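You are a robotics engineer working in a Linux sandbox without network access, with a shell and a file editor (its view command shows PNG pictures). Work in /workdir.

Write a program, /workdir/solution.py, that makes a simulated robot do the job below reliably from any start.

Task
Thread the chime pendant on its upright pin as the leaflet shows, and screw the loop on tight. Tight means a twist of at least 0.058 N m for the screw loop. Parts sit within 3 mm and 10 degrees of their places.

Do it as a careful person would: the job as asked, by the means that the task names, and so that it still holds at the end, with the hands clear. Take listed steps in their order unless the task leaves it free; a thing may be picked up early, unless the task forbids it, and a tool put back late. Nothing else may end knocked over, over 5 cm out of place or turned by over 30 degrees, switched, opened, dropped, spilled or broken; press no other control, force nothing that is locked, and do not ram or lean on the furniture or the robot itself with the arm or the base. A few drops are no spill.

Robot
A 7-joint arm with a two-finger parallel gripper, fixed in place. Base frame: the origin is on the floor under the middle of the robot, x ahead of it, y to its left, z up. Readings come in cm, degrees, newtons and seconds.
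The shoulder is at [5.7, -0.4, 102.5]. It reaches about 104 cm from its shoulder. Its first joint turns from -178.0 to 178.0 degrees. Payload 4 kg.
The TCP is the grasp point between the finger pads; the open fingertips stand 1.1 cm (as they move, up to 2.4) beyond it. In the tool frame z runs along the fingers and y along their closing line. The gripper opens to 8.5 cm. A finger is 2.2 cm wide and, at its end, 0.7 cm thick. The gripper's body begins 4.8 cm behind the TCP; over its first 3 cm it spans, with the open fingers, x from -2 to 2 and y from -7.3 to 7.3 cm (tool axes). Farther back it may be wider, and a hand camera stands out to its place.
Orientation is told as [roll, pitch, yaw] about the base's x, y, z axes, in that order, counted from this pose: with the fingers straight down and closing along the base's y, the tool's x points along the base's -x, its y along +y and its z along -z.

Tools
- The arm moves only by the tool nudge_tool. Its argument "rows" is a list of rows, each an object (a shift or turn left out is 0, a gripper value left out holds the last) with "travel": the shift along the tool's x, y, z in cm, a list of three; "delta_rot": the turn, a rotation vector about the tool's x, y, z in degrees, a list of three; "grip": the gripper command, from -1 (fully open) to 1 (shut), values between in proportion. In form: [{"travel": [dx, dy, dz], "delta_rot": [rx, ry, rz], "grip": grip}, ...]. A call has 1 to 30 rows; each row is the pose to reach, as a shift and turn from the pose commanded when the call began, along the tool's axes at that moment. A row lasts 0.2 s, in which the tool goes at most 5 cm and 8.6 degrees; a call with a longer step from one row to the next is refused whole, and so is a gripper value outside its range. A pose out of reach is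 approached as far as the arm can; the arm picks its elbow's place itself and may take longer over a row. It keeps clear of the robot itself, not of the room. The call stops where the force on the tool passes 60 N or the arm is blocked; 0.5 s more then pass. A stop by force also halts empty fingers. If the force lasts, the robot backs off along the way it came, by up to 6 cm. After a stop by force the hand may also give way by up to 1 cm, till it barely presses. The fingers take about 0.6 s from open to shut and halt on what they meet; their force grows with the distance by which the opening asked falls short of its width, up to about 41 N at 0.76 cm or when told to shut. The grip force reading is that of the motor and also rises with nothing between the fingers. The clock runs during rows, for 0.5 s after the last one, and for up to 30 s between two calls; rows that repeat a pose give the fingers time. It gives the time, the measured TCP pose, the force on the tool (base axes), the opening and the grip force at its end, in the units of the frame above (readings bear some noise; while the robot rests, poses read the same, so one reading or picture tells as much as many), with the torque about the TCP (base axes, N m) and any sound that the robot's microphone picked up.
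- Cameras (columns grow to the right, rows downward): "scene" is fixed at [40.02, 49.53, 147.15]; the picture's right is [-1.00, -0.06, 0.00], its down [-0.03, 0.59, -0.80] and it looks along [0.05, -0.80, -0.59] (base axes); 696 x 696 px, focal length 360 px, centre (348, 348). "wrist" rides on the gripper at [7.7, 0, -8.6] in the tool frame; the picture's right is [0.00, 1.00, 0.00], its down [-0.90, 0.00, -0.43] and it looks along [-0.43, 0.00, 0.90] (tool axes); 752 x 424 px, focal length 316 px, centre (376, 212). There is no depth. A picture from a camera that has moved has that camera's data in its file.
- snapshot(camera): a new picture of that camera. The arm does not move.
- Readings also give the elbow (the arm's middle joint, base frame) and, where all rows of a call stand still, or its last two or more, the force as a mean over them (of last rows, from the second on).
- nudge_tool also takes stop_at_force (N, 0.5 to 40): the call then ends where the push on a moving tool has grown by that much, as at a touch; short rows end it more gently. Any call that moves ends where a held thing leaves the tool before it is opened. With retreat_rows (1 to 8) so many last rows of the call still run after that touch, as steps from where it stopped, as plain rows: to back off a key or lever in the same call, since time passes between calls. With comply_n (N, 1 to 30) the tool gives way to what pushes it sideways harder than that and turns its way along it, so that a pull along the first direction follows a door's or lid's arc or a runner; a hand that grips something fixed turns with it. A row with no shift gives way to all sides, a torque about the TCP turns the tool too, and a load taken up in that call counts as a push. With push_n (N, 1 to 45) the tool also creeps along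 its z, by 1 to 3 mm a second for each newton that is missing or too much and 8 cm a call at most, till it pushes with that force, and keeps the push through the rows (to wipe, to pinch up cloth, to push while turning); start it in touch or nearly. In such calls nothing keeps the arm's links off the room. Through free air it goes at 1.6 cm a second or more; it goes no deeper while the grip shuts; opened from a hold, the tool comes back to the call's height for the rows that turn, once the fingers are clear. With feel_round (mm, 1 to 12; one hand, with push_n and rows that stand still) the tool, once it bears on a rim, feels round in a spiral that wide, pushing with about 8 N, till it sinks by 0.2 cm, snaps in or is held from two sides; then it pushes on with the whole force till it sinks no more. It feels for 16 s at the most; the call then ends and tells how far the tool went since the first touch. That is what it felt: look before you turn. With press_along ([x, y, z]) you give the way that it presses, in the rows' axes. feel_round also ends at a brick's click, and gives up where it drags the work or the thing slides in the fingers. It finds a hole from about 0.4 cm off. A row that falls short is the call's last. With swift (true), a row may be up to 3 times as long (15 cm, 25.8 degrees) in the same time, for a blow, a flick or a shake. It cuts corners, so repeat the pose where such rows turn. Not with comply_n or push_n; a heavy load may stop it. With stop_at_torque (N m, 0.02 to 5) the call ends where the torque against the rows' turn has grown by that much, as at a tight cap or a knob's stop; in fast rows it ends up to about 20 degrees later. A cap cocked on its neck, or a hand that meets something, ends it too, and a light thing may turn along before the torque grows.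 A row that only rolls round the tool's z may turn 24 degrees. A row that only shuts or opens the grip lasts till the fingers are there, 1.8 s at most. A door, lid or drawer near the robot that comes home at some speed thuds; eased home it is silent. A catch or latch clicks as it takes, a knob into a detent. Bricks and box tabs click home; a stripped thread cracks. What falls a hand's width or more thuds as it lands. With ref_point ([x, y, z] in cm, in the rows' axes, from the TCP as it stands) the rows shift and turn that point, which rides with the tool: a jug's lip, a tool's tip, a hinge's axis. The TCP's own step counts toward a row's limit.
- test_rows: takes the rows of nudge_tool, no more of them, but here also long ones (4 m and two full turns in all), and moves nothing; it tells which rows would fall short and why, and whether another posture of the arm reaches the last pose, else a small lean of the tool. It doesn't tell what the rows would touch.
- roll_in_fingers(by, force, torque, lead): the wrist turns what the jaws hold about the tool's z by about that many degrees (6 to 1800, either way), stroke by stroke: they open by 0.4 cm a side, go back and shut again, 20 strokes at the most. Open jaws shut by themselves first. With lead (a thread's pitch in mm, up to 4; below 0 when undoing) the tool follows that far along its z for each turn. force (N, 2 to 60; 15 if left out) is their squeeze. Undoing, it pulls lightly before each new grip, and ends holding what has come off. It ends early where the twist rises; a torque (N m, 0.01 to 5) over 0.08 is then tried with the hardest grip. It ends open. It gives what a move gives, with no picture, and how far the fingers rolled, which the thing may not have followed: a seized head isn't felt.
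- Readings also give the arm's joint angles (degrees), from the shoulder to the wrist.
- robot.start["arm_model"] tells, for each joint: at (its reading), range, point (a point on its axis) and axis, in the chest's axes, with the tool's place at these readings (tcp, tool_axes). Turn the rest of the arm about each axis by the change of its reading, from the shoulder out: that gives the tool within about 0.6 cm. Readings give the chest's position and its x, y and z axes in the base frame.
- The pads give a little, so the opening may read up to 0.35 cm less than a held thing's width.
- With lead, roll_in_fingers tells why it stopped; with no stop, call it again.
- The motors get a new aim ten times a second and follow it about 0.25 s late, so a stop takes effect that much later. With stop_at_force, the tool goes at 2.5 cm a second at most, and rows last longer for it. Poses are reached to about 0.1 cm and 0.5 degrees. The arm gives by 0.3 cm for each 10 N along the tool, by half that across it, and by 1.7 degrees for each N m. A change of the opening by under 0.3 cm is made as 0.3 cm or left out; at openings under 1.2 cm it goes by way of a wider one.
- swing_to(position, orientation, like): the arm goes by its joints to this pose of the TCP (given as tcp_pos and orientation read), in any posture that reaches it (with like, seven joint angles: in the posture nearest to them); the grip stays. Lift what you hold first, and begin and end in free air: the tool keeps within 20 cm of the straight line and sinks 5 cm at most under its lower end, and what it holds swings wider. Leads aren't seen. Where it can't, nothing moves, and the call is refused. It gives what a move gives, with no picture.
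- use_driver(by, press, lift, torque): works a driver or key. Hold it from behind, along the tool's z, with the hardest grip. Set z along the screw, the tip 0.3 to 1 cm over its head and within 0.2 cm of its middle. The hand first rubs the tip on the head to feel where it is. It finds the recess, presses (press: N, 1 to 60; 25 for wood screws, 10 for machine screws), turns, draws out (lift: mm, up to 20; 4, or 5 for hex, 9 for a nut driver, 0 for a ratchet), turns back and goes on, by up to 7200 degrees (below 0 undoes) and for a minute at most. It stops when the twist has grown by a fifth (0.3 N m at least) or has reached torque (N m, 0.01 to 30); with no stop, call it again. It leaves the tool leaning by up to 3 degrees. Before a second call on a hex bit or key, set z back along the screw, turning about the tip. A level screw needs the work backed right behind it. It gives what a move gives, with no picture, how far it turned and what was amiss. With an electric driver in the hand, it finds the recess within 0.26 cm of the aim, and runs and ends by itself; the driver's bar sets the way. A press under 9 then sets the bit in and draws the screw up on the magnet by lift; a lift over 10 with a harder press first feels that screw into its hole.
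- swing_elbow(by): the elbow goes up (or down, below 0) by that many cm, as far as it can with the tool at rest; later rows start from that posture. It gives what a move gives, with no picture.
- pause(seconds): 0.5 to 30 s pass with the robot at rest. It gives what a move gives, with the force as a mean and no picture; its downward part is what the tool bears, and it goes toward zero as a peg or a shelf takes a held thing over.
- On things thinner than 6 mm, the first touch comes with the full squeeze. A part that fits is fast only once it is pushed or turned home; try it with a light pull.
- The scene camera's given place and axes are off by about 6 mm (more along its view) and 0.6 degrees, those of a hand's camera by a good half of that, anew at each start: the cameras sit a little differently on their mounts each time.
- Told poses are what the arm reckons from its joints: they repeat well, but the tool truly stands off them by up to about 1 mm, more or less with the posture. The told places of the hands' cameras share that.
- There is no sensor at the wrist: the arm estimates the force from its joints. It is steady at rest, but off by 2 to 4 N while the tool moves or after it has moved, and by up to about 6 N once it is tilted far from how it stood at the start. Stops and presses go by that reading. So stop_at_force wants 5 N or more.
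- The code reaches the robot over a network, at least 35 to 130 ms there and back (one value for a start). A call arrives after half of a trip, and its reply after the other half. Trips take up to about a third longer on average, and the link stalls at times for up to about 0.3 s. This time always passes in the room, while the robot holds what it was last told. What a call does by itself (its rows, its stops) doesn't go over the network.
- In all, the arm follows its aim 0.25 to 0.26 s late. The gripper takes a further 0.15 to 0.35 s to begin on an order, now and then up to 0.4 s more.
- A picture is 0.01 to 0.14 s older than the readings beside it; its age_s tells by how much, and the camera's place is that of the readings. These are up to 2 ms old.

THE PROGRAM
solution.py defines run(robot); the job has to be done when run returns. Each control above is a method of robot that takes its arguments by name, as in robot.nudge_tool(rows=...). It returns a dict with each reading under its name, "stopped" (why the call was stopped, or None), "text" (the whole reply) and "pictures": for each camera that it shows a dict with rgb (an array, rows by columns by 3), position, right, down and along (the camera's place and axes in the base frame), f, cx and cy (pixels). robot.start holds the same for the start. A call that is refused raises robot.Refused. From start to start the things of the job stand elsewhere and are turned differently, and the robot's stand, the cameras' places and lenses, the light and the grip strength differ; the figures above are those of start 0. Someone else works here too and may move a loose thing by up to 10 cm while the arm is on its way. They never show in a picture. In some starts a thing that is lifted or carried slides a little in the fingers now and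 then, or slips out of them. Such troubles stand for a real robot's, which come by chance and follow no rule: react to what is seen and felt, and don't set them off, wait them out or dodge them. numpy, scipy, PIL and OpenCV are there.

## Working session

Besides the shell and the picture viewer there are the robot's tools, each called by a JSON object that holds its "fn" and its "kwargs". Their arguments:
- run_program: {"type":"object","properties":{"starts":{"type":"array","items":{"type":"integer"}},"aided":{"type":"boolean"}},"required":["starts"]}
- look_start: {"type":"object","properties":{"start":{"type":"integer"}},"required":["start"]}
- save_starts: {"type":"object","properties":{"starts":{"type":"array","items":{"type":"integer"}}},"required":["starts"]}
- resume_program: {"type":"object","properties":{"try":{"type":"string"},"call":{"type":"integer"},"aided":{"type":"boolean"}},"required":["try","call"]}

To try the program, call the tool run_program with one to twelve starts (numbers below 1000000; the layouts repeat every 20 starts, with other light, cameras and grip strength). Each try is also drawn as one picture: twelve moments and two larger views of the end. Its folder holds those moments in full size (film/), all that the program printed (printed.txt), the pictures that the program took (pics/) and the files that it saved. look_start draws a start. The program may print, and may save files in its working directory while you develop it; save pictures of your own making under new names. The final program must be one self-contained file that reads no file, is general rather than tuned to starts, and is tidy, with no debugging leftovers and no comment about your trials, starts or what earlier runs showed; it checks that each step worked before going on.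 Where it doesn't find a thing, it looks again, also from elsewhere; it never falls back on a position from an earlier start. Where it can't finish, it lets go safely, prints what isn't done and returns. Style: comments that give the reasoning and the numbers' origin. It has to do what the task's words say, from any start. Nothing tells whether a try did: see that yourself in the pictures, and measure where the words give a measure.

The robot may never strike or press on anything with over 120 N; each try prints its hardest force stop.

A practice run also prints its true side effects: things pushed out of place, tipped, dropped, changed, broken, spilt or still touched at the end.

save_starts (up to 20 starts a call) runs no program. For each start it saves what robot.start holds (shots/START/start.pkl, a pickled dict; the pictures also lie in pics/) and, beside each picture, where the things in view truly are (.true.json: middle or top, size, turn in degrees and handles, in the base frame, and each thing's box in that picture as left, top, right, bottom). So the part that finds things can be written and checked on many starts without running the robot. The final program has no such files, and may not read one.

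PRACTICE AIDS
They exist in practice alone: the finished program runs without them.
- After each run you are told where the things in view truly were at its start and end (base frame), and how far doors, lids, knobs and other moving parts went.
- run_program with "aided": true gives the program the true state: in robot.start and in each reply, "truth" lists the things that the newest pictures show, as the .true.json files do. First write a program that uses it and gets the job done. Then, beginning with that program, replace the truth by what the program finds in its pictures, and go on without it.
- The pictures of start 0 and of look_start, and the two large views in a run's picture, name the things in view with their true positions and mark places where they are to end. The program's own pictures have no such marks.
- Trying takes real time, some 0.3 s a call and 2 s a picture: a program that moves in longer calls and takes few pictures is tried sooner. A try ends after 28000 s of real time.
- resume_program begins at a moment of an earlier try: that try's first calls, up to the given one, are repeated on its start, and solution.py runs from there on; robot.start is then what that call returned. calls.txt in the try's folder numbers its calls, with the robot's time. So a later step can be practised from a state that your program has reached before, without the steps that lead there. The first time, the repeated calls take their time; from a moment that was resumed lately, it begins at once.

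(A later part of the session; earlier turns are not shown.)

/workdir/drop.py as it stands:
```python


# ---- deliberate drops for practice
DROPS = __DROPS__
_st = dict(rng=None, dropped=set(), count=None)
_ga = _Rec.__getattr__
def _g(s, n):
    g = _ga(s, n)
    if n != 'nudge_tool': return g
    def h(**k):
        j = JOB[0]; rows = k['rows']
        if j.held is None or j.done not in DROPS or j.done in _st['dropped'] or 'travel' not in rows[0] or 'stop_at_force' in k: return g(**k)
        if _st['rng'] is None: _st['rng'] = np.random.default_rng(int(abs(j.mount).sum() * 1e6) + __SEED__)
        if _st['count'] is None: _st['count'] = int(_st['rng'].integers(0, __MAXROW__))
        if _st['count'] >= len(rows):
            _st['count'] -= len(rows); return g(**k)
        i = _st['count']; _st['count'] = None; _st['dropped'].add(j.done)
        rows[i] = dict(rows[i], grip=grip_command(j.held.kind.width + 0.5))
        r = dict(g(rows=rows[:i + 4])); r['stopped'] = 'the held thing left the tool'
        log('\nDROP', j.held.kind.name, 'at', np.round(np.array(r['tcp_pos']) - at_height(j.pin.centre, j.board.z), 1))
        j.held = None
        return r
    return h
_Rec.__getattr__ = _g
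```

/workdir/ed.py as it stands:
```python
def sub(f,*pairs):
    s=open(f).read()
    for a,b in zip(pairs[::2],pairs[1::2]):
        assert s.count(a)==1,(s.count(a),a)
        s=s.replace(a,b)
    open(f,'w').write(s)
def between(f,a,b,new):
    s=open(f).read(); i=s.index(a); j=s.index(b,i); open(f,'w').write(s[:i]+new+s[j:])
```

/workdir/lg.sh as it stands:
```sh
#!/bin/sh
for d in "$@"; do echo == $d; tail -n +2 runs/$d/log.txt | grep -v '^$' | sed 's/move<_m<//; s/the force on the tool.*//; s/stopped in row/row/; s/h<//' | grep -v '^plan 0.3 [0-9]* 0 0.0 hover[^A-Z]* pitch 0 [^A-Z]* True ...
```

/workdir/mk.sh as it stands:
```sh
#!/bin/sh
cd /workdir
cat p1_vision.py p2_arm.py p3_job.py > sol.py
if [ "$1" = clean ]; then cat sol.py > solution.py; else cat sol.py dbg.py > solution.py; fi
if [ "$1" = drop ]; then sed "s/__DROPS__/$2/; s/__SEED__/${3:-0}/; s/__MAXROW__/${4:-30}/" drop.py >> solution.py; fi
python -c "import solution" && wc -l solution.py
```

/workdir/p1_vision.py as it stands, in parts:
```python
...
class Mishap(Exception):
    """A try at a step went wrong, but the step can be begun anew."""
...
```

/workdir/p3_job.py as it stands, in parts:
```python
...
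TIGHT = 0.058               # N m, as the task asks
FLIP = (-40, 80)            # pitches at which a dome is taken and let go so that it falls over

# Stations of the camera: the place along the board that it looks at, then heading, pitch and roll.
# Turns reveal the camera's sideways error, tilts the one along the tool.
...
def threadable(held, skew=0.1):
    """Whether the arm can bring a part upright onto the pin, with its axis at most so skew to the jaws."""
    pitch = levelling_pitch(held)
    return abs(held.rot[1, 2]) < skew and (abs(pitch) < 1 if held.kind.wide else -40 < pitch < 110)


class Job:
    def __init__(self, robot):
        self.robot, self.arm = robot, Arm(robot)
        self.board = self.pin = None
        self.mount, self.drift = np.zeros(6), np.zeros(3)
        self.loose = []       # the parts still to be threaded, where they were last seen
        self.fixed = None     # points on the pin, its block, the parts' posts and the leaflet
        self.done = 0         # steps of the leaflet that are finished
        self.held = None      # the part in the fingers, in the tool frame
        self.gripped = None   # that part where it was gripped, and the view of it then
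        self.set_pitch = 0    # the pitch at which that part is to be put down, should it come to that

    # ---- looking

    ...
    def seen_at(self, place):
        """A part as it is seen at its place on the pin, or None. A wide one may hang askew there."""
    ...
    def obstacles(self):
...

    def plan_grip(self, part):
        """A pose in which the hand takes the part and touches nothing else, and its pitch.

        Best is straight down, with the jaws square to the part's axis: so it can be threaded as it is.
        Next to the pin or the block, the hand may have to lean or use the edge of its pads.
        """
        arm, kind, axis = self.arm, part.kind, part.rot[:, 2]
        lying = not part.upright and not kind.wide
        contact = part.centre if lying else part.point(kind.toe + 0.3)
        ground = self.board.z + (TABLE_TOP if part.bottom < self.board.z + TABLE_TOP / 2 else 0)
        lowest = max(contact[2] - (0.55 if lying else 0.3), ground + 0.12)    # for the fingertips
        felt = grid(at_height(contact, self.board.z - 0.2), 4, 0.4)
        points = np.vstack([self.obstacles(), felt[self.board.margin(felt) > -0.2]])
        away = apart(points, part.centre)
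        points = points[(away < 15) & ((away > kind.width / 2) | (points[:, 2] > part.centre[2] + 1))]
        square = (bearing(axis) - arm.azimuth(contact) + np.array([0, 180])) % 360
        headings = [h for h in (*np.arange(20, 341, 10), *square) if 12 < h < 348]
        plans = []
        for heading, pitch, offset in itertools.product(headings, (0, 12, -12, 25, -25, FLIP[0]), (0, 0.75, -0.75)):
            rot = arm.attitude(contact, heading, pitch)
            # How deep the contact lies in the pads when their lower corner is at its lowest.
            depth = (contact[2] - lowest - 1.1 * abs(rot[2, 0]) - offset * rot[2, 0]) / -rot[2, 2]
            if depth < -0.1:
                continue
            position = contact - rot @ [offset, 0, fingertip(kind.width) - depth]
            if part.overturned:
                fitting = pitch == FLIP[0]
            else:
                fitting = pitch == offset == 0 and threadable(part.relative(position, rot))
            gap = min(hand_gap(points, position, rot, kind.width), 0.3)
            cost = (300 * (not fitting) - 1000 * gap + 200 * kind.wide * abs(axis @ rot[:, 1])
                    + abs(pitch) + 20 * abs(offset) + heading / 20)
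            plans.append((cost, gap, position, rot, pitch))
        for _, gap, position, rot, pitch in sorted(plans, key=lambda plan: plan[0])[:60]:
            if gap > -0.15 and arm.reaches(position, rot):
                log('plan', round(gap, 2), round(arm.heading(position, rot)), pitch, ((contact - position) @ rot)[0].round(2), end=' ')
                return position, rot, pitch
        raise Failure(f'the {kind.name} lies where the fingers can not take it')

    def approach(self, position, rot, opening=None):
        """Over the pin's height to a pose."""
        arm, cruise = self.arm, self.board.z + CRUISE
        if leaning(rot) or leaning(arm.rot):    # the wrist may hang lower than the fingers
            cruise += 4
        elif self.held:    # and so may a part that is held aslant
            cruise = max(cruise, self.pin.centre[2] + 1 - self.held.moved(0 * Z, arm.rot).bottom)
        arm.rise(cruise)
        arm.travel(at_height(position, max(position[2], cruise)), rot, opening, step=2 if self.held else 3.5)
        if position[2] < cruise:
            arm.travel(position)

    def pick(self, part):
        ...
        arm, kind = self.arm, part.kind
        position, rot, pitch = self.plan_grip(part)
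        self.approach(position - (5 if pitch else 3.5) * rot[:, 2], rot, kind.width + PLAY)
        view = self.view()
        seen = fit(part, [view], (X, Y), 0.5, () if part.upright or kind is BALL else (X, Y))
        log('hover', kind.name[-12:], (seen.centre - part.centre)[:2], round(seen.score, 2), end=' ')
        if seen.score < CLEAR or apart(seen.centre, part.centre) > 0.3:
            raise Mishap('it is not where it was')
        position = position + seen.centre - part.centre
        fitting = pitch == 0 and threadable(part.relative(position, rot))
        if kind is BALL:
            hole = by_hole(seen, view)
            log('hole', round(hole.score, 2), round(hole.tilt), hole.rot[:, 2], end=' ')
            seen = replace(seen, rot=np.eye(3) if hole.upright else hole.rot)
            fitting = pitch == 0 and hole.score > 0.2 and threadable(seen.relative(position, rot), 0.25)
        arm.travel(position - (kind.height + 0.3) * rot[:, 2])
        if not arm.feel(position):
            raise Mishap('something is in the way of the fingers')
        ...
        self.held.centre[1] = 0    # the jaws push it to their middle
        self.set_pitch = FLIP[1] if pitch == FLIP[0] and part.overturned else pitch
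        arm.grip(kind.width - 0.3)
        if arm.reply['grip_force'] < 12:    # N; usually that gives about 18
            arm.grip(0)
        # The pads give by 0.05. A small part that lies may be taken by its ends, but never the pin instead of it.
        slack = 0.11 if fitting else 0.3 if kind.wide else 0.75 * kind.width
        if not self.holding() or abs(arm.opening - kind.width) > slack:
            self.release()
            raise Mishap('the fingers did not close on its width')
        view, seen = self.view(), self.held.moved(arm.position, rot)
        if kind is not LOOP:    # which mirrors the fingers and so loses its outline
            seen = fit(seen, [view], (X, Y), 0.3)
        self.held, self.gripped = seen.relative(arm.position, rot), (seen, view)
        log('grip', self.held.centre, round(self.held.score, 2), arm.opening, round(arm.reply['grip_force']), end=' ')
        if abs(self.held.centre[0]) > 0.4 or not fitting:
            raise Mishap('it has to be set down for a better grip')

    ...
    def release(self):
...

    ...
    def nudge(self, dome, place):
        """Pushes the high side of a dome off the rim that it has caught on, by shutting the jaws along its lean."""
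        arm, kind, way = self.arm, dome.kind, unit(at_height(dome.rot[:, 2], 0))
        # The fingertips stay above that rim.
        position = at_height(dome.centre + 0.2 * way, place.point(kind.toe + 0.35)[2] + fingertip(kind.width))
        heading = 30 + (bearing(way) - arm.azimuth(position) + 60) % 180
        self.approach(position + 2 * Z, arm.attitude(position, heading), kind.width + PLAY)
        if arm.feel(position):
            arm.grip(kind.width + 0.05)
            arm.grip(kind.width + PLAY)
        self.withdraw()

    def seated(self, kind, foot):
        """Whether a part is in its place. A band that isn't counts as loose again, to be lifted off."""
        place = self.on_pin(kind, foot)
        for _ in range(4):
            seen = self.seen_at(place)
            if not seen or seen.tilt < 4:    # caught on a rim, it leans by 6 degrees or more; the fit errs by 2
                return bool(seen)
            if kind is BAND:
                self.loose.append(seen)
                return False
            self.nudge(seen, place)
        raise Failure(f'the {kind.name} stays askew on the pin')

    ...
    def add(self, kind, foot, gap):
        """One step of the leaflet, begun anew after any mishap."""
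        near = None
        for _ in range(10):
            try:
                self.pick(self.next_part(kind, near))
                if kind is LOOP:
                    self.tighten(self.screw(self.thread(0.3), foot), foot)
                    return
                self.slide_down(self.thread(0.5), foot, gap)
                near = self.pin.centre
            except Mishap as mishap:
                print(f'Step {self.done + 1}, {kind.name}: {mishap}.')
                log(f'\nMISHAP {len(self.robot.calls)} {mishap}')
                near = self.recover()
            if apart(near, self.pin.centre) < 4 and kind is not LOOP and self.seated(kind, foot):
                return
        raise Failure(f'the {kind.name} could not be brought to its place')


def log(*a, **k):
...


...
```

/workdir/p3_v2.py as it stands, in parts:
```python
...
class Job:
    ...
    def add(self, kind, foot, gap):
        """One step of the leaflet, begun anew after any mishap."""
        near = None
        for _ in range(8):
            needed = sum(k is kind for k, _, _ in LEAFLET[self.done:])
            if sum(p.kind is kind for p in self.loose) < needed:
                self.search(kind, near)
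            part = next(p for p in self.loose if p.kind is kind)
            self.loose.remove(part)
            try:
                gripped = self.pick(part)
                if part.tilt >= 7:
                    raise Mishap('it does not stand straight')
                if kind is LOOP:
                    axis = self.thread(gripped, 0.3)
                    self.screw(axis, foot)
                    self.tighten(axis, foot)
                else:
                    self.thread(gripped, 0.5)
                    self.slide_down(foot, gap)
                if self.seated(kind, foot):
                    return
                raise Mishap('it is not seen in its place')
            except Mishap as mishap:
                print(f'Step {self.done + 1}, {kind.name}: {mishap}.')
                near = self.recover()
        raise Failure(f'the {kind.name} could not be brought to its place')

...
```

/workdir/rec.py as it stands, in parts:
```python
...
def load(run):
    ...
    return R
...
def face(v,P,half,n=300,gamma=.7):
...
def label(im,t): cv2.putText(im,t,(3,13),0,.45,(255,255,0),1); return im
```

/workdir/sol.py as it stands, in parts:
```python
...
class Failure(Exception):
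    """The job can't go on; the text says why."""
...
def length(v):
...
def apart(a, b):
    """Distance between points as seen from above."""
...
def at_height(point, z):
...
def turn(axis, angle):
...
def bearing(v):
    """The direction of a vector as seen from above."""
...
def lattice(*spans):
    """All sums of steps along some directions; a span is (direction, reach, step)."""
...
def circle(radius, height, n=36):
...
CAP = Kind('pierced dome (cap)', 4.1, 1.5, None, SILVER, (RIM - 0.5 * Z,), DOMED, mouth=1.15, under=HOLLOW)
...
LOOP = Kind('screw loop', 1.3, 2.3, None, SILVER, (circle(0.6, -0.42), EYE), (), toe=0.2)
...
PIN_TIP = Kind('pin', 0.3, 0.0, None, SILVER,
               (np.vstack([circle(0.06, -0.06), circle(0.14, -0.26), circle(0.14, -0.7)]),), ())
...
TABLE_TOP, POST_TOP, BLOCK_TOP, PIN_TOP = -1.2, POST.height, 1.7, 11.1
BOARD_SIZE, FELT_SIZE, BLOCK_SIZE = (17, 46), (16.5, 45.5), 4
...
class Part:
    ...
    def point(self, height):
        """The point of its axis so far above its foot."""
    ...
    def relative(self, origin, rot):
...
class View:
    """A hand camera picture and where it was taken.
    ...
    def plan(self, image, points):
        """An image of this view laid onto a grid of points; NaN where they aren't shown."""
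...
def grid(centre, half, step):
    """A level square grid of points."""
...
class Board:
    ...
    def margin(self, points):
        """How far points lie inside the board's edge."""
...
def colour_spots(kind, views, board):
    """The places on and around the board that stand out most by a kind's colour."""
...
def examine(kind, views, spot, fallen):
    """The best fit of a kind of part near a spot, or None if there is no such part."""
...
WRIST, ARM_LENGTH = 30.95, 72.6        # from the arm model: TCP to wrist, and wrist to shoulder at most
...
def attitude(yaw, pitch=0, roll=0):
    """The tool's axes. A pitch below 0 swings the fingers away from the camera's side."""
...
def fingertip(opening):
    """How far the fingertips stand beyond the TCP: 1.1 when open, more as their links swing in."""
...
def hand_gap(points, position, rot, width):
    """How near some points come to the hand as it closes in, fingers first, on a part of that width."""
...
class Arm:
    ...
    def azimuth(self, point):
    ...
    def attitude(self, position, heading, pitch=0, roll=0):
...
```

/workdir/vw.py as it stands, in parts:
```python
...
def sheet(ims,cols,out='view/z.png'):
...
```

View /workdir/view/z.png

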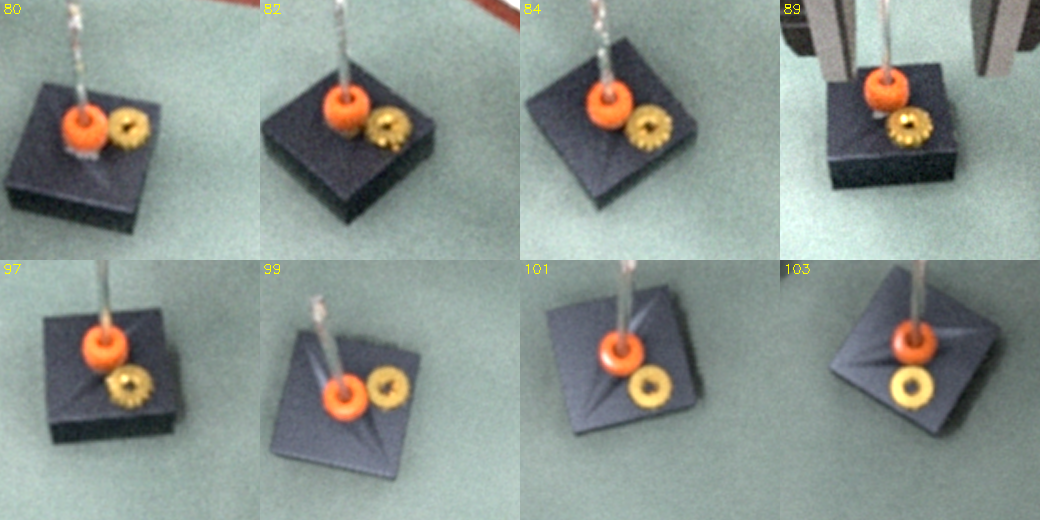

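```bash
cd /workdir && python - <<'E'
from ed import *
between('p3_job.py',"    def plan_grip(self, part):","    def approach(self, position, rot, opening=None):",
'''    def plan_grip(self, part):
        """A pose in which the hand takes the part and touches nothing else, and its pitch.

        Best is straight down, with the jaws square to the part's axis: so it can be threaded as it is.
        Next to the pin or the block, the hand may have to lean or use the edge of its pads.
        """
        arm, board, kind, axis = self.arm, self.board, part.kind, part.rot[:, 2]
        # Where the pads take it, how deep that lies in them, and how much of the depth they can do without.
        contact, depth, spare = part.point(kind.toe + 0.3), 0.3, min(0.4 * kind.height, 0.4)
        if not part.upright and not kind.wide:
            contact, depth, spare = part.centre, 0.55, 0.5
        tip, jaw = fingertip(kind.width), kind.width / 2 + 0.3
        ends = lattice((X, 1.1, 0.275), (Y, jaw, jaw)) + tip * Z
        felt = grid(at_height(contact, board.z - 0.3), 4, 0.4)
        points = np.vstack([self.obstacles(), felt[board.margin(felt) > -0.2]])
        away = apart(points, part.centre)
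        points = points[(away < 15) & ((away > kind.width / 2) | (points[:, 2] > part.centre[2] + 1))]
        square = (bearing(axis) - arm.azimuth(contact) + np.array([0, 180])) % 360
        headings = [h for h in (*np.arange(20, 341, 10), *square) if 12 < h < 348]
        plans = []
        for heading, pitch, offset in itertools.product(headings, PITCHES, (0, 0.4, -0.4, 0.75, -0.75)):
            rot = arm.attitude(contact, heading, pitch)
            position = contact - rot @ [offset, 0, tip - depth]
            tips = position + ends @ rot.T
            ground = board.ground(tips)    # what stands higher than the part's own footing is an obstacle
            raised = np.max((ground + 0.08 - tips[:, 2])[ground < part.bottom + 0.8], initial=0)
            if raised > spare:
                continue
            position += raised * rot[:, 2] / rot[2, 2]
            if part.overturned:
                fitting = pitch == FLIP[0]
            else:
                fitting = pitch == offset == 0 and threadable(part.relative(position, rot))
            gap = min(hand_gap(points, position, rot, kind.width), 0.3)
            cost = (300 * (not fitting) - 1000 * gap + 200 * (raised + kind.wide * abs(axis @ rot[:, 1]))
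                    + abs(pitch) + 20 * abs(offset) + heading / 20)
            plans.append((cost, gap, position, rot, pitch, raised))
        for _, gap, position, rot, pitch, raised in sorted(plans, key=lambda plan: plan[0])[:60]:
            if gap > -0.15 and arm.reaches(position, rot):
                log('plan', round(gap, 2), round(arm.heading(position, rot)), pitch, ((contact - position) @ rot)[0].round(2), round(raised, 2), end=' ')
                return position, rot, pitch
        raise Failure(f'the {kind.name} lies where the fingers can not take it')

''')
sub('p3_job.py',"""FLIP = (-40, 80)            # pitches at which a dome is taken and let go so that it falls over
""","""FLIP = (-40, 80)            # pitches at which a dome is taken and let go so that it falls over
PITCHES = (0, 8, -8, 12, -12, 17, -17, 25, -25, FLIP[0])
""",
"dome.centre + 0.2 * way","dome.centre + 0.13 * way",
"""        for _ in range(4):
            seen = self.seen_at(place)""","""        for _ in range(8):
            seen = self.seen_at(place)""")
E
./mk.sh; cat > u13.py <<'E'
import sys,pickle
import sol
from sol import *
np.set_printoptions(suppress=True,linewidth=220,precision=2)
class FA(Arm):
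    def __init__(s): s.shoulder=np.array([6,0,102.5])
    def reaches(s,p,r): return length(p-WRIST*r[:,2]-s.shoulder)<ARM_LENGTH
def job(px,done):
    j=Job.__new__(Job); j.arm=FA(); j.board=board=Board(np.array([px,0,91.2]),0,np.ones(3)); j.pin=Part(PIN_TIP,board.centre+PIN_TOP*Z,np.eye(3)); j.done=done
    foot=board.centre
    block = foot + grid(BLOCK_TOP * Z, BLOCK_SIZE / 2, 0.5).reshape(-1, 3)
    pin = [foot + circle(0.3, z, 4) for z in np.arange(PIN_TOP + 0.3, BLOCK_TOP, -1)]
    j.fixed=np.vstack([block,*pin,foot+[-6.2,0,0]+circle(.45,.7,8)]); j.loose=[Part(LOOP,foot+[-6.2,0,1.85],np.eye(3))]
    return j
L=[]
sol.log=lambda *a,**k:L.append(a)
if __name__=='__main__':
  for kind,done,lying in eval(sys.argv[1]):
    j=job(float(sys.argv[2]),done); print(kind.name,done,lying)
    for x in np.arange(6.3,-5,-.9):
        row=''
        for y in np.arange(0,6.4,.9):
            p=j.board.centre+[x,y,0]; m=max(abs(x),abs(y)); r=kind.width/2
            if 2<m and length(np.maximum(np.abs([x,y])-2,0))<r-.02 or m<2 and np.hypot(x,y)<r+.6 or np.hypot(x+6.2,y)<r+.65: row+='      .     '; continue
            p[2]=j.board.ground(p)+(kind.width if lying else kind.height)/2
            try: j.plan_grip(Part(kind,p,turn(Z,30)@turn(Y,90*lying))); a=L[-1]; row+=f'{a[1]:5.1f}{a[3]:4d}{a[5]*10:2.0f} '
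            except Failure: row+='    XXXX    '
        print(f'{x:5.1f}',row)
E
time python u13.py "[(SPACER,1,0),(SPACER,6,0),(LAPIS,8,0)]" 55.5
```

```text
1355 solution.py
fluted spacer 1 0
  6.3   0.3   0 1   0.3   0 1   0.3   0 1   0.3   0 1   0.3   0 1   0.3   0 1   0.3   0 1   0.3   0 1 
  5.4   0.3  17 2   0.3   8 2   0.2   0 1   0.3   0 1   0.3   0 1   0.3   0 1   0.3   0 1   0.3   0 1 
  4.5   0.3 -25 2   0.3  25 2   0.3  17 2   0.3  17 2   0.2   0 1   0.3   0 1   0.3   0 1   0.3   0 1 
  3.6   0.2 -25 2   0.2 -25 2   0.2 -25 2   0.3  25 2   0.3  17 2   0.3   0 1   0.3   0 1   0.3   0 1 
  2.7     XXXX        XXXX        XXXX        XXXX      0.3  25 2   0.3  12 2   0.3   0 1   0.3   0 1 
  1.8   0.1   0 1   0.1   0 1   0.1   0 1     XXXX      0.2  25 2   0.3  17 2   0.2   0 1   0.3   0 1 
  0.9       .           .       0.1   0 1     XXXX      0.1  25 2   0.3  25 2   0.1   0 1   0.3   0 1 
 -0.0       .           .       0.1   0 1     XXXX      0.1  25 2   0.3  25 2  -0.0   0 1   0.3   0 1 
 -0.9       .           .       0.1   0 1     XXXX      0.1  25 2   0.3  25 2   0.0   0 1   0.3   0 1 
 -1.8   0.1   0 1   0.1   0 1   0.1   0 1     XXXX      0.2  25 2   0.3  17 2   0.2   0 1   0.3   0 1 
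 -2.7     XXXX        XXXX        XXXX        XXXX      0.3  25 2   0.3  12 2   0.3   0 1   0.3   0 1 
 -3.6  -0.0  17 2  -0.0  17 2   0.1  17 2   0.3  25 2   0.3  17 2   0.3   0 1   0.3   0 1   0.3   0 1 
 -4.5  -0.1  17 2   0.1 -17 2   0.1  17 2   0.3  17 2   0.3   0 1   0.3   0 1   0.3   0 1   0.3   0 1 
fluted spacer 6 0
  6.3   0.1   0 1   0.3   0 1   0.3   0 1   0.3   0 1   0.3   0 1   0.3   0 1   0.3   0 1   0.3   0 1 
  5.4   0.3  17 2   0.3  17 2   0.3 -12 2   0.1   0 1   0.2   0 1   0.3   0 1   0.3   0 1   0.3   0 1 
  4.5   0.3 -25 2   0.3  25 2   0.3  17 2   0.3  17 2   0.3 -12 2   0.1   0 1   0.3   0 1   0.3   0 1 
  3.6   0.2 -25 2   0.2 -25 2   0.2 -25 2   0.3  25 2   0.3  17 2   0.3  17 2   0.2   0 1   0.3   0 1 
  2.7     XXXX        XXXX        XXXX        XXXX      0.3  25 2   0.3  17 2   0.0   0 1   0.3   0 1 
  1.8   0.0 -25 1   0.0 -25 1   0.3  25 1     XXXX      0.2  25 2   0.3  17 2   0.3  17 2   0.3   0 1 
  0.9       .           .       0.0  25 1     XXXX      0.1  25 2   0.3  25 2   0.3  17 2   0.3   0 1 
 -0.0       .           .       0.0  25 1     XXXX      0.1  25 2   0.3  25 2   0.3  17 2   0.3   0 1 
 -0.9       .           .       0.0  25 1     XXXX      0.1  25 2   0.3  25 2   0.3  17 2   0.2   0 1 
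 -1.8   0.0  25 1   0.0  25 1   0.3  25 1     XXXX      0.2  25 2   0.3  17 2   0.3  17 2   0.3   0 1 
 -2.7     XXXX        XXXX        XXXX        XXXX      0.3  25 2   0.3  17 2   0.3   0 1   0.3   0 1 
 -3.6  -0.1  25 2  -0.1  25 2  -0.0  17 2   0.3  25 2   0.3  17 2   0.3  17 2   0.3   0 1   0.3   0 1 
 -4.5  -0.1  17 2   0.0 -17 2   0.1  17 2   0.3  17 2   0.3   0 1   0.1   0 1   0.3   0 1   0.3   0 1 
lapis bead 8 0
  6.3   0.1   0 0   0.3   0 0   0.3   0 0   0.3   0 0   0.3   0 0   0.3   0 0   0.3   0 0   0.3   0 0 
  5.4   0.3  17 1   0.3   8 1   0.3   8 1   0.1   0 0   0.2   0 0   0.3   0 0   0.3   0 0   0.3   0 0 
  4.5   0.3  25 1   0.3  17 2   0.3  17 1   0.3  17 1   0.3   8 1   0.1   0 0   0.3   0 0   0.3   0 0 
  3.6   0.3 -25 2   0.3 -25 2   0.3  17 3   0.3  17 2   0.3  17 1   0.3   8 1   0.2   0 0   0.3   0 0 
  2.7     XXXX        XXXX     -0.1 -17 3   0.2  17 3   0.3  17 2   0.3  17 1   0.0   0 0   0.3   0 0 
  1.8  -0.0 -25 0   0.1  25 3   0.3  25 1  -0.1  17 3   0.3  17 3   0.3  17 1   0.3   8 1   0.3   0 0 
  0.9       .         XXXX      0.1 -40 2     XXXX      0.3  25 2   0.3  17 2   0.3  17 1   0.3   0 0 
 -0.0       .           .       0.1 -40 2     XXXX      0.3  25 2   0.3  17 2   0.3  17 1   0.3   0 0 
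 -0.9       .         XXXX      0.1 -40 2     XXXX      0.3  25 2   0.3  25 1   0.3   8 1   0.2   0 0 
 -1.8  -0.0  25 0   0.1  25 2   0.3  25 1  -0.1  17 3   0.3  17 3   0.3  17 1   0.3   8 1   0.3   0 0 
 -2.7     XXXX        XXXX     -0.1  17 3   0.2  17 3   0.3  17 2   0.3  17 1   0.3   0 0   0.3   0 0 
 -3.6   0.1  17 2   0.1  17 3   0.3  17 3   0.3  17 2   0.3  17 1   0.3   8 1   0.3   0 0   0.3   0 0 
 -4.5  -0.1  17 1   0.0  17 1   0.3 -40 4   0.3  17 1   0.3   0 0   0.1   0 0   0.3   0 0   0.3   0 0 
real	0m45.986s
user	0m46.098s
sys	0m0.040s
```

```bash
cd /workdir && python - <<'E'
from ed import *
sub('p3_job.py',
"""        self.set_pitch = 0    # the pitch at which that part is to be put down, should it come to that
""","""        self.set_pitch = 0    # the pitch at which that part is to be put down, should it come to that
        self.misses = 0       # how often the fingers have missed the present part
""",
"""        position = position + seen.centre - part.centre
""","""        position = position + seen.centre - part.centre - min(0.1 * self.misses, 0.2) * Z    # in case they were too high
""",
"""            self.release()
            raise Mishap('the fingers did not close on its width')
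""","""            self.misses += 1
            self.release()
            raise Mishap('the fingers did not close on its width')
""",
"        near = None\n        for _ in range(10):","        near, self.misses = None, 0\n        for _ in range(10):")
import glob,pickle,numpy as np
for f in sorted(glob.glob('/workdir/runs/02[2-9]*/rec.pkl')):
    R=pickle.load(open(f,'rb'))
    if R.get('board') is not None: print(f.split('/')[3][4:],round(R['board'][0][2]-91.2,2),end='; ')
E
./mk.sh drop "range(12)" 2 32
```

```text
start12 0.02; start23 0.04; start28 -0.12; start3 -0.01; start30 0.01; start35 0.01; start35 -0.01; start41 0.01; start42 -0.03; start43 -35.59; start44 0.03; start45 -0.01; start16 0.02; start17 -0.05; start42 -0.03; start43 0.14; start16 0.04; start17 -0.03; start42 -0.03; start43 0.14; start16 0.0; start17 -0.02; start42 -0.03; start43 0.14; 1381 solution.py
```

{"fn": "run_program", "kwargs": {"starts": [46,47,48,49], "aided": true}}

```text
start 46: the program ran to its end; ended at 1021 s after 638 calls; force stops 0; side effects: none; picture: runs/027_start46/film.png
truly, at the start (base frame, cm): carnelian bead middle [50.0, 3.0, 92.3], turned -90.0 degrees; fluted spacer middle [50.0, -13.0, 92.1], turned -90.0 degrees; pierced dome middle [59.5, 5.0, 92.6], turned -90.0 degrees; chime ball middle [50.0, 13.5, 92.6], turned -90.0 degrees; gilt band middle [59.5, 13.5, 92.3], turned -90.0 degrees; pierced dome middle [59.5, -15.0, 92.6], turned -90.0 degrees; fluted spacer middle [50.0, -18.2, 92.1], turned -90.0 degrees; lapis bead middle [50.0, 8.2, 92.3], turned -90.0 degrees; fluted spacer middle [50.0, -23.5, 92.1], turned -90.0 degrees; screw loop middle [49.3, -5.0, 93.0], turned -90.0 degrees; pendant pin middle [55.5, -5.0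, 96.8], turned -90.0 degrees; bead board middle [55.5, -5.0, 91.4], turned -90.0 degrees; pendant leaflet middle [74.5, -4.2, 102.0], turned -90.0 degrees
truly, at the end (base frame, cm): pierced dome middle [55.5, -5.1, 95.3], turned -44.0 degrees; chime ball middle [55.6, -5.0, 95.7], turned -130.0 degrees; gilt band middle [55.5, -5.0, 96.2], turned 19.0 degrees; pierced dome middle [55.5, -5.0, 97.0], turned -162.0 degrees; fluted spacer middle [55.5, -5.1, 98.0], turned -19.0 degrees; turquoise bead middle [55.5, -5.0, 98.8], turned 5.0 degrees; lapis bead middle [55.5, -2.4, 91.6], turned -91.0 degrees; screw loop middle [49.3, -5.0, 93.0], turned -90.0 degrees; pendant pin middle [55.5, -5.0, 96.8], turned -90.0 degrees; bead board middle [55.5, -5.0, 91.4], turned -90.0 degrees; pendant leaflet middle [74.5, -4.2, 102.0], turned -90.0 degrees; medium doming die middle [76.0, 22.0, 92.6], turned -90.0 degrees
truly, parts that move: chain-nose pliers handle turns from 0 (shut) to 28 (open) degrees: 0 at the start, 0 to 0 on the way, 0 at the end
Step 1, carnelian bead: it slipped out of the fingers.
Step 2, fluted spacer: it slipped out of the fingers.
Step 3, pierced dome (cup): it slipped out of the fingers.
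Step 3, pierced dome (cup): it has to be set down for a better grip.
Step 3, pierced dome (cup): it has to be set down for a better grip.
Step 4, chime ball: it slipped out of the fingers.
Step 5, gilt band: it slipped out of the fingers.
Step 5, gilt band: it has to be set down for a better grip.
Step 6, pierced dome (cap): it slipped out of the fingers.
Step 6, pierced dome (cap): it has to be set down for a better grip.
Step 7, fluted spacer: it slipped out of the fingers.
Step 8, turquoise bead: it slipped out of the fingers.
Step 9, lapis bead: it slipped out of the fingers.
Step 9, lapis bead: the fingers did not close on its width.
Stopped: the lapis bead lies where the fingers can not take it. Not done: lapis bead, fluted spacer, carnelian bead, screw loop

start 47: the program ran to its end; ended at 1542 s after 898 calls; force stops 0; side effects: none; picture: runs/027_start47/film.png
truly, at the start (base frame, cm): carnelian bead middle [45.0, -2.0, 92.3], turned -90.0 degrees; fluted spacer middle [45.0, -18.0, 92.1], turned -90.0 degrees; pierced dome middle [54.5, 0.0, 92.6], turned -90.0 degrees; chime ball middle [45.0, 8.5, 92.6], turned -90.0 degrees; gilt band middle [54.5, 8.5, 92.3], turned -90.0 degrees; pierced dome middle [54.5, -20.0, 92.6], turned -90.0 degrees; fluted spacer middle [45.0, -23.2, 92.1], turned -90.0 degrees; turquoise bead middle [50.9, -28.5, 92.4], turned -90.0 degrees; lapis bead middle [45.0, 3.2, 92.3], turned -90.0 degrees; fluted spacer middle [45.0, -28.5, 92.1], turned -90.0 degrees; carnelian bead middle [56.7, -28.5, 92.3], turned -90.0 degrees; screw loop middle [44.3, -10.0, 93.0], turned -90.0 degrees; pendant pin middle [50.5, -10.0, 96.8], turned -90.0 degrees; bead board middle [50.5, -10.0, 91.4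], turned -90.0 degrees
truly, at the end (base frame, cm): carnelian bead middle [50.5, -10.1, 93.6], turned -25.0 degrees; fluted spacer middle [50.5, -10.1, 94.3], turned -37.0 degrees; pierced dome middle [50.5, -10.0, 95.3], turned -37.0 degrees; chime ball middle [50.6, -10.0, 95.7], turned -46.0 degrees; gilt band middle [50.5, -10.0, 96.2], turned -67.0 degrees; pierced dome middle [50.5, -10.0, 97.0], turned -110.0 degrees; fluted spacer middle [50.5, -10.0, 98.0], turned -46.0 degrees; turquoise bead middle [50.5, -10.0, 98.8], turned 28.0 degrees; lapis bead middle [50.5, -10.0, 99.7], turned -65.0 degrees; fluted spacer middle [50.5, -10.0, 100.4], turned -57.0 degrees; carnelian bead middle [50.5, -10.0, 101.1], turned -16.0 degrees; screw loop middle [50.5, -10.0, 102.7], turned 99.0 degrees; bead board middle [50.5, -10.0, 91.4], turned -90.0 degrees; pendant leaflet middle [69.5, -9.2, 102.0], turned -90.0 degrees; medium doming die middle [71.0, 17.0, 92.6], turned -90.0 degrees; chain-nose pliers handle middle [88.6, -4.5, 90.4], turned to 0.0 degrees (shut 0.0, open 28.0)
truly, parts that move: chain-nose pliers handle turns from 0 (shut) to 28 (open) degrees: 0 at the start, 0 to 0 on the way, 0 at the end
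Step 1, carnelian bead: it slipped out of the fingers.
Step 2, fluted spacer: it slipped out of the fingers.
Step 3, pierced dome (cup): it slipped out of the fingers.
Step 3, pierced dome (cup): it slipped out of the fingers.
Step 4, chime ball: it slipped out of the fingers.
Step 5, gilt band: it slipped out of the fingers.
Step 6, pierced dome (cap): it slipped out of the fingers.
Step 6, pierced dome (cap): it slipped out of the fingers.
Step 7, fluted spacer: it slipped out of the fingers.
Step 7, fluted spacer: it has to be set down for a better grip.
Step 7, fluted spacer: it slipped out of the fingers.
Step 7, fluted spacer: it has to be set down for a better grip.
Step 8, turquoise bead: it slipped out of the fingers.
Step 8, turquoise bead: it has to be set down for a better grip.
Step 9, lapis bead: it slipped out of the fingers.
Step 10, fluted spacer: it slipped out of the fingers.
Step 11, carnelian bead: it slipped out of the fingers.
Step 12, screw loop: it slipped out of the fingers.
The pendant is threaded and its loop is tight.

start 48: the program ran to its end; ended at 1666 s after 933 calls; force stops 0; side effects: none; picture: runs/027_start48/film.png
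truly, at the start (base frame, cm): carnelian bead middle [45.0, 3.0, 92.3], turned -90.0 degrees; fluted spacer middle [45.0, -13.0, 92.1], turned -90.0 degrees; pierced dome middle [54.5, 5.0, 92.6], turned -90.0 degrees; chime ball middle [45.0, 13.5, 92.6], turned -90.0 degrees; gilt band middle [54.5, 13.5, 92.3], turned -90.0 degrees; pierced dome middle [54.5, -15.0, 92.6], turned -90.0 degrees; fluted spacer middle [45.0, -18.2, 92.1], turned -90.0 degrees; turquoise bead middle [50.9, -23.5, 92.4], turned -90.0 degrees; lapis bead middle [45.0, 8.2, 92.3], turned -90.0 degrees; fluted spacer middle [45.0, -23.5, 92.1], turned -90.0 degrees; carnelian bead middle [56.7, -23.5, 92.3], turned -90.0 degrees; screw loop middle [44.3, -5.0, 93.0], turned -90.0 degrees; pendant pin middle [50.5, -5.0, 96.8], turned -90.0 degrees; bead board middle [50.5, -5.0, 91.4], turned -90.0 degrees; pendant leaflet middle [69.5, -4.2, 102.0], turned -90.0 degrees; medium doming die middle [71.0, 22.0, 92.6], turned -90.0 degrees
truly, at the end (base frame, cm): fluted spacer middle [50.5, -5.0, 94.3], turned -73.0 degrees; pierced dome middle [50.5, -5.0, 95.3], turned -28.0 degrees; chime ball middle [50.5, -5.0, 95.7], turned 53.0 degrees; gilt band middle [50.5, -5.0, 96.2], turned -25.0 degrees; pierced dome middle [50.5, -5.0, 97.0], turned -14.0 degrees; fluted spacer middle [50.5, -5.0, 98.0], turned -28.0 degrees; turquoise bead middle [50.5, -5.0, 98.8], turned 4.0 degrees; lapis bead middle [50.5, -5.0, 99.7], turned 15.0 degrees; fluted spacer middle [50.5, -5.0, 100.4], turned -9.0 degrees; carnelian bead middle [50.5, -5.0, 101.1], turned -12.0 degrees; screw loop middle [50.5, -5.0, 102.7], turned 97.0 degrees; bead board middle [50.5, -5.0, 91.4], turned -90.0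 degrees; pendant leaflet middle [69.5, -4.2, 102.0], turned -90.0 degrees; binding wire spool middle [71.0, -27.5, 92.5], turned -90.0 degrees; medium doming die middle [71.0, 22.0, 92.6], turned -90.0 degrees; hand file middle [78.0, -37.5, 91.1], turned -86.0 degrees
truly, parts that move: spark button slides from 0 (shut) to 5 (open) mm: -0 at the start, -0 to -0 on the way, -0 at the end; gas knob turns from 0 (shut) to 90 (open) degrees: 0 at the start, 0 to 0 on the way, 0 at the end
Step 1, carnelian bead: it slipped out of the fingers.
Step 1, carnelian bead: it has to be set down for a better grip.
Step 2, fluted spacer: it slipped out of the fingers.
Step 2, fluted spacer: it has to be set down for a better grip.
Step 2, fluted spacer: it moved in the fingers.
Step 3, pierced dome (cup): it slipped out of the fingers.
Step 4, chime ball: it slipped out of the fingers.
Step 4, chime ball: it has to be set down for a better grip.
Step 5, gilt band: it slipped out of the fingers.
Step 5, gilt band: it has to be set down for a better grip.
Step 6, pierced dome (cap): it slipped out of the fingers.
Step 7, fluted spacer: it slipped out of the fingers.
Step 8, turquoise bead: it slipped out of the fingers.
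Step 9, lapis bead: it slipped out of the fingers.
Step 9, lapis bead: it moved in the fingers.
Step 10, fluted spacer: it slipped out of the fingers.
Step 11, carnelian bead: it slipped out of the fingers.
Step 12, screw loop: it slipped out of the fingers.
The pendant is threaded and its loop is tight.

start 49: the program ran to its end; ended at 623 s after 380 calls; force stops 0; side effects: none; picture: runs/027_start49/film.png
truly, at the start (base frame, cm): carnelian bead middle [55.0, -2.0, 92.3], turned -90.0 degrees; fluted spacer middle [55.0, -18.0, 92.1], turned -90.0 degrees; pierced dome middle [64.5, 0.0, 92.6], turned -90.0 degrees; chime ball middle [55.0, 8.5, 92.6], turned -90.0 degrees; gilt band middle [64.5, 8.5, 92.3], turned -90.0 degrees; pierced dome middle [64.5, -20.0, 92.6], turned -90.0 degrees; fluted spacer middle [55.0, -23.2, 92.1], turned -90.0 degrees; turquoise bead middle [60.9, -28.5, 92.4], turned -90.0 degrees; fluted spacer middle [55.0, -28.5, 92.1], turned -90.0 degrees; carnelian bead middle [66.7, -28.5, 92.3], turned -90.0 degrees; screw loop middle [54.3, -10.0, 93.0], turned -90.0 degrees; pendant pin middle [60.5, -10.0, 96.8], turned -90.0 degrees; bead board middle [60.5, -10.0, 91.4], turned -90.0 degrees
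truly, at the end (base frame, cm): pierced dome middle [60.5, -10.0, 95.3], turned -41.0 degrees; chime ball middle [60.5, -10.0, 95.7], turned -44.0 degrees; gilt band middle [60.6, -10.1, 96.2], turned -58.0 degrees; pierced dome middle [59.5, -13.7, 92.8], turned -60.0 degrees; fluted spacer middle [55.0, -23.2, 92.1], turned -90.0 degrees; turquoise bead middle [60.9, -28.5, 92.4], turned -90.0 degrees; lapis bead middle [55.0, 3.2, 92.3], turned -90.0 degrees; fluted spacer middle [55.0, -28.5, 92.1], turned -90.0 degrees; carnelian bead middle [66.7, -28.5, 92.3], turned -90.0 degrees; screw loop middle [54.3, -10.0, 93.0], turned -90.0 degrees; pendant pin middle [60.5, -10.0, 96.8], turned -90.0 degrees; bead board middle [60.5, -10.0, 91.4], turned -90.0 degrees; pendant leaflet middle [79.5, -9.2, 102.0], turned -90.0 degrees; parts dish middle [80.5, -43.0, 90.9], turned -90.0 degrees; hand file middle [88.0, -42.5, 91.1], turned -86.0 degrees
Step 1, carnelian bead: it slipped out of the fingers.
Step 1, carnelian bead: it has to be set down for a better grip.
Step 2, fluted spacer: it slipped out of the fingers.
Step 3, pierced dome (cup): it slipped out of the fingers.
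Step 4, chime ball: it slipped out of the fingers.
Step 5, gilt band: it slipped out of the fingers.
Step 6, pierced dome (cap): it slipped out of the fingers.
Stopped: a pierced dome (cap) was not found. Not done: pierced dome (cap), fluted spacer, turquoise bead, lapis bead, fluted spacer, carnelian bead, screw loop
```

```bash
cd /workdir && ./lg.sh 027_start46 | grep -v short | tail -16; ./lg.sh 027_start49 | grep -v short | tail -9; cat > u9.py <<'E'
import sys,glob,time
from sol import *
from rec import *
ims=[]
for run,P,name in (('027_start46',[55.5,-2.4,91.6],'lapis'),('027_start49',[59.5,-13.7,92.8],'dome')):
    R=load(run); b=Board(*R['board'])
    S=[s for s in R['shots'] if 'search' in s['name']]
    S=S[-4:] if '46' in run else S[-24:-20]
    for s in S:
        v=View(s['pic'],R['mount'],R['drift'],b.balance)
        T=[(t['centre'],t['tilt']) for t in s['truth'] if name in t['name'] and apart(t['centre'],P)<2]
        im,to=face(v,np.array(P),4,n=260,gamma=.9); ims.append(label(im,f"{s['call']} {T}"))
sheet(ims,4)
E
python u9.py
```

```text
plan 0.3 20 0 0.0 0.0 hover rquoise bead [ 0.01 -0.  ] 1.7 grip [-0.02 -0.04  2.06] 1.47 1.44 18 slide -0.02 pitch 0 tip [-0.01 -0.09  0.  ] 1.31 slide -0.02 slide -0.06 seat [ 0.    0.   -0.21] 0 1.58 True
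plan 0.3 20 0 0.0 0.0 hover lapis bead [-0.   -0.02] 1.78 grip [-0.03 -0.02  2.11] 1.34 1.28 17 
DROP lapis bead at [ 0.1  0.8 15.1]
MISHAP 475 it slipped out of the fingers
seat [ 0.    0.   -0.92] 0 1.04 False
seat [ 0.    0.   -1.12] 0 1.11 False
seat [ 0.    0.   -1.04] 0 1.04 False
seat [ 0.    0.   -1.72] 0 1.05 False
found lapis bead [55.46 -1.96 91.68] 0 [0. 0. 1.] 0.74
found lapis bead [55.45 -1.92 91.68] 0 [0. 0. 1.] 1.0
found lapis bead [55.46 -1.92 91.68] 0 [0. 0. 1.] 1.02
plan 0.06 268 -40 0.4 0.36 hover lapis bead [ 0.04 -0.17] 1.47   stop 560 feel<pick<add [55.59, -0.56, 94.12] [2.5, 1.4, 1.8] 2.52 row 5: 
MISHAP 567 the fingers did not close on its width
found lapis bead [55.47 -2.29 91.68] 0 [0. 0. 1.] 1.04
found lapis bead [55.49 -2.28 91.68] 0 [0. 0. 1.] 0.81
found lapis bead [55.51 -2.29 91.68] 0 [0. 0. 1.] 0.73
found gilt band [60.57 -3.   91.68] 0 [0. 0. 1.] 2.47
plan 0.3 50 0 0.0 0.0 hover gilt band [-0.01 -0.01] 2.54 grip [ 0.01 -0.01  1.81] 2.39 4.52 19 slide -0.04 pitch 0 tip [ 0.   -0.02  0.  ] 1.31 slide 0.00 below [-0.   -0.02 -6.77] 1.57 slide 0.00 seat [ 0.03 -0.05  0.  ] 1 2.47 True
plan 0.3 19 0 0.0 0.0 hover d dome (cap) [-0.04 -0.  ] 1.61 grip [-0.01 -0.    1.58] 1.1 4.08 19 
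DROP pierced dome (cap) at [ 0.  -3.4 16.6]
MISHAP 320 it slipped out of the fingers
seat [-0.28  0.09  0.  ] 7 0.41 False
seat [ 0.09 -0.23  0.  ] 4 0.25 False
seat [-0.08 -0.28  0.  ] 3 0.67 False
seat [ 0.2  -0.21  0.  ] 4 0.81 False
```

View /workdir/view/z.png

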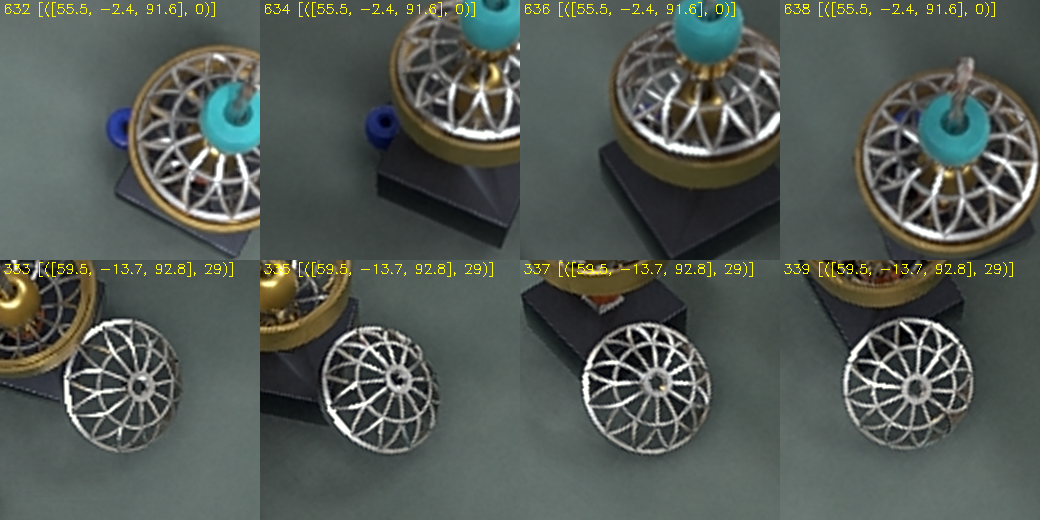

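```bash
cd /workdir && cat > u9.py <<'E'
import sys,glob,time
import sol
from sol import *
from rec import *
ims=[]
R=load('027_start49'); b=Board(*R['board']); P=np.array([59.5,-13.7,92.8])
S=[s for s in R['shots'] if 'search' in s['name']][-24:]
views=[View(s['pic'],R['mount'],R['drift'],b.balance) for s in S]
for V in (views[:4],views[4:14],views[14:]):
    sp=colour_spots(CAP,V,b); print([(p-b.centre)[:2] for p in sp])
    e=examine(CAP,V,P,True); print(e and (e.centre,e.tilt,e.score))
E
python u9.py; python tr.py 027_start46 lapis 556 564
```

```text
[array([-0.6, -3.2]), array([-6.4,  0.4]), array([-15.8,  -6.4]), array([ 9.2, 11.6]), array([-17.4,  26.4]), array([-13.2,  29.6])]
(array([ 59.59, -13.64,  92.86]), np.float64(27.9705144513856), np.float64(1.6267978254290059))
[array([-0.6, -3.2]), array([-6.4,  0.4]), array([ -5.2, -18.6]), array([-16.6, -13.2]), array([-14. ,   9.6])]
(array([ 59.61, -13.65,  92.87]), np.float64(27.976346409384014), np.float64(1.6532109822595278))
[array([-0.6, -3.2]), array([-6.4,  0.4]), array([ -5.4, -18.6])]
(array([ 59.62, -13.65,  92.87]), np.float64(27.7419141478332), np.float64(1.238166738094666))
556 nudg h<travel 902.7 [ 55.63   2.68 110.41] -92.4 w 2.52 0 0.5  [55.5, -2.0, 91.6] t0 y-77.0 hand[ 8.54  0.01 17.4 ]
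557 nudg h<travel 904.5 [55.57  2.67 97.76] -92.4 w 2.52 0 0.5  [55.5, -2.0, 91.6] t0 y-77.0 hand[0.4  0.1  7.72]
558 snap picture<view [55.5, -2.0, 91.6] t0 y-77.0 hand[0.4  0.1  7.72]
559 nudg h<travel 906.0 [55.58  0.06 94.82] -92.4 w 2.52 0 0.4  [55.5, -2.0, 91.6] t0 y-77.0 hand[ 0.5  -0.01  3.79]
560 nudg h<feel 907.5 [55.59 -0.56 94.12] -92.4 w 2.52 0 1.8 STOP [55.5, -2.0, 91.6] t0 y-77.0 hand[ 0.52 -0.04  2.86]
561 nudg h<feel 908.7 [55.53 -0.33 94.31] -92.4 w 2.52 0 0.2  [55.5, -2.0, 91.6] t0 y-77.0 hand[0.47 0.03 3.15]
562 nudg h<feel 910.1 [55.62 -0.52 94.07] -92.4 w 2.52 0 3.2  [55.5, -2.0, 91.6] t0 y-77.0 hand[ 0.46 -0.08  2.84]
563 nudg h<grip 911.2 [55.66 -0.51 94.1 ] -92.5 w 1.04 0 1.7  [55.7, -2.2, 91.6] t0 y-86.0 hand[0.32 0.07 3.  ]
564 nudg h<grip 912.4 [55.59 -0.49 94.1 ] -92.4 w 0.0 34 3.8  [55.5, -2.4, 91.7] t0 y-92.0 hand[ 0.08 -0.02  3.07]
```

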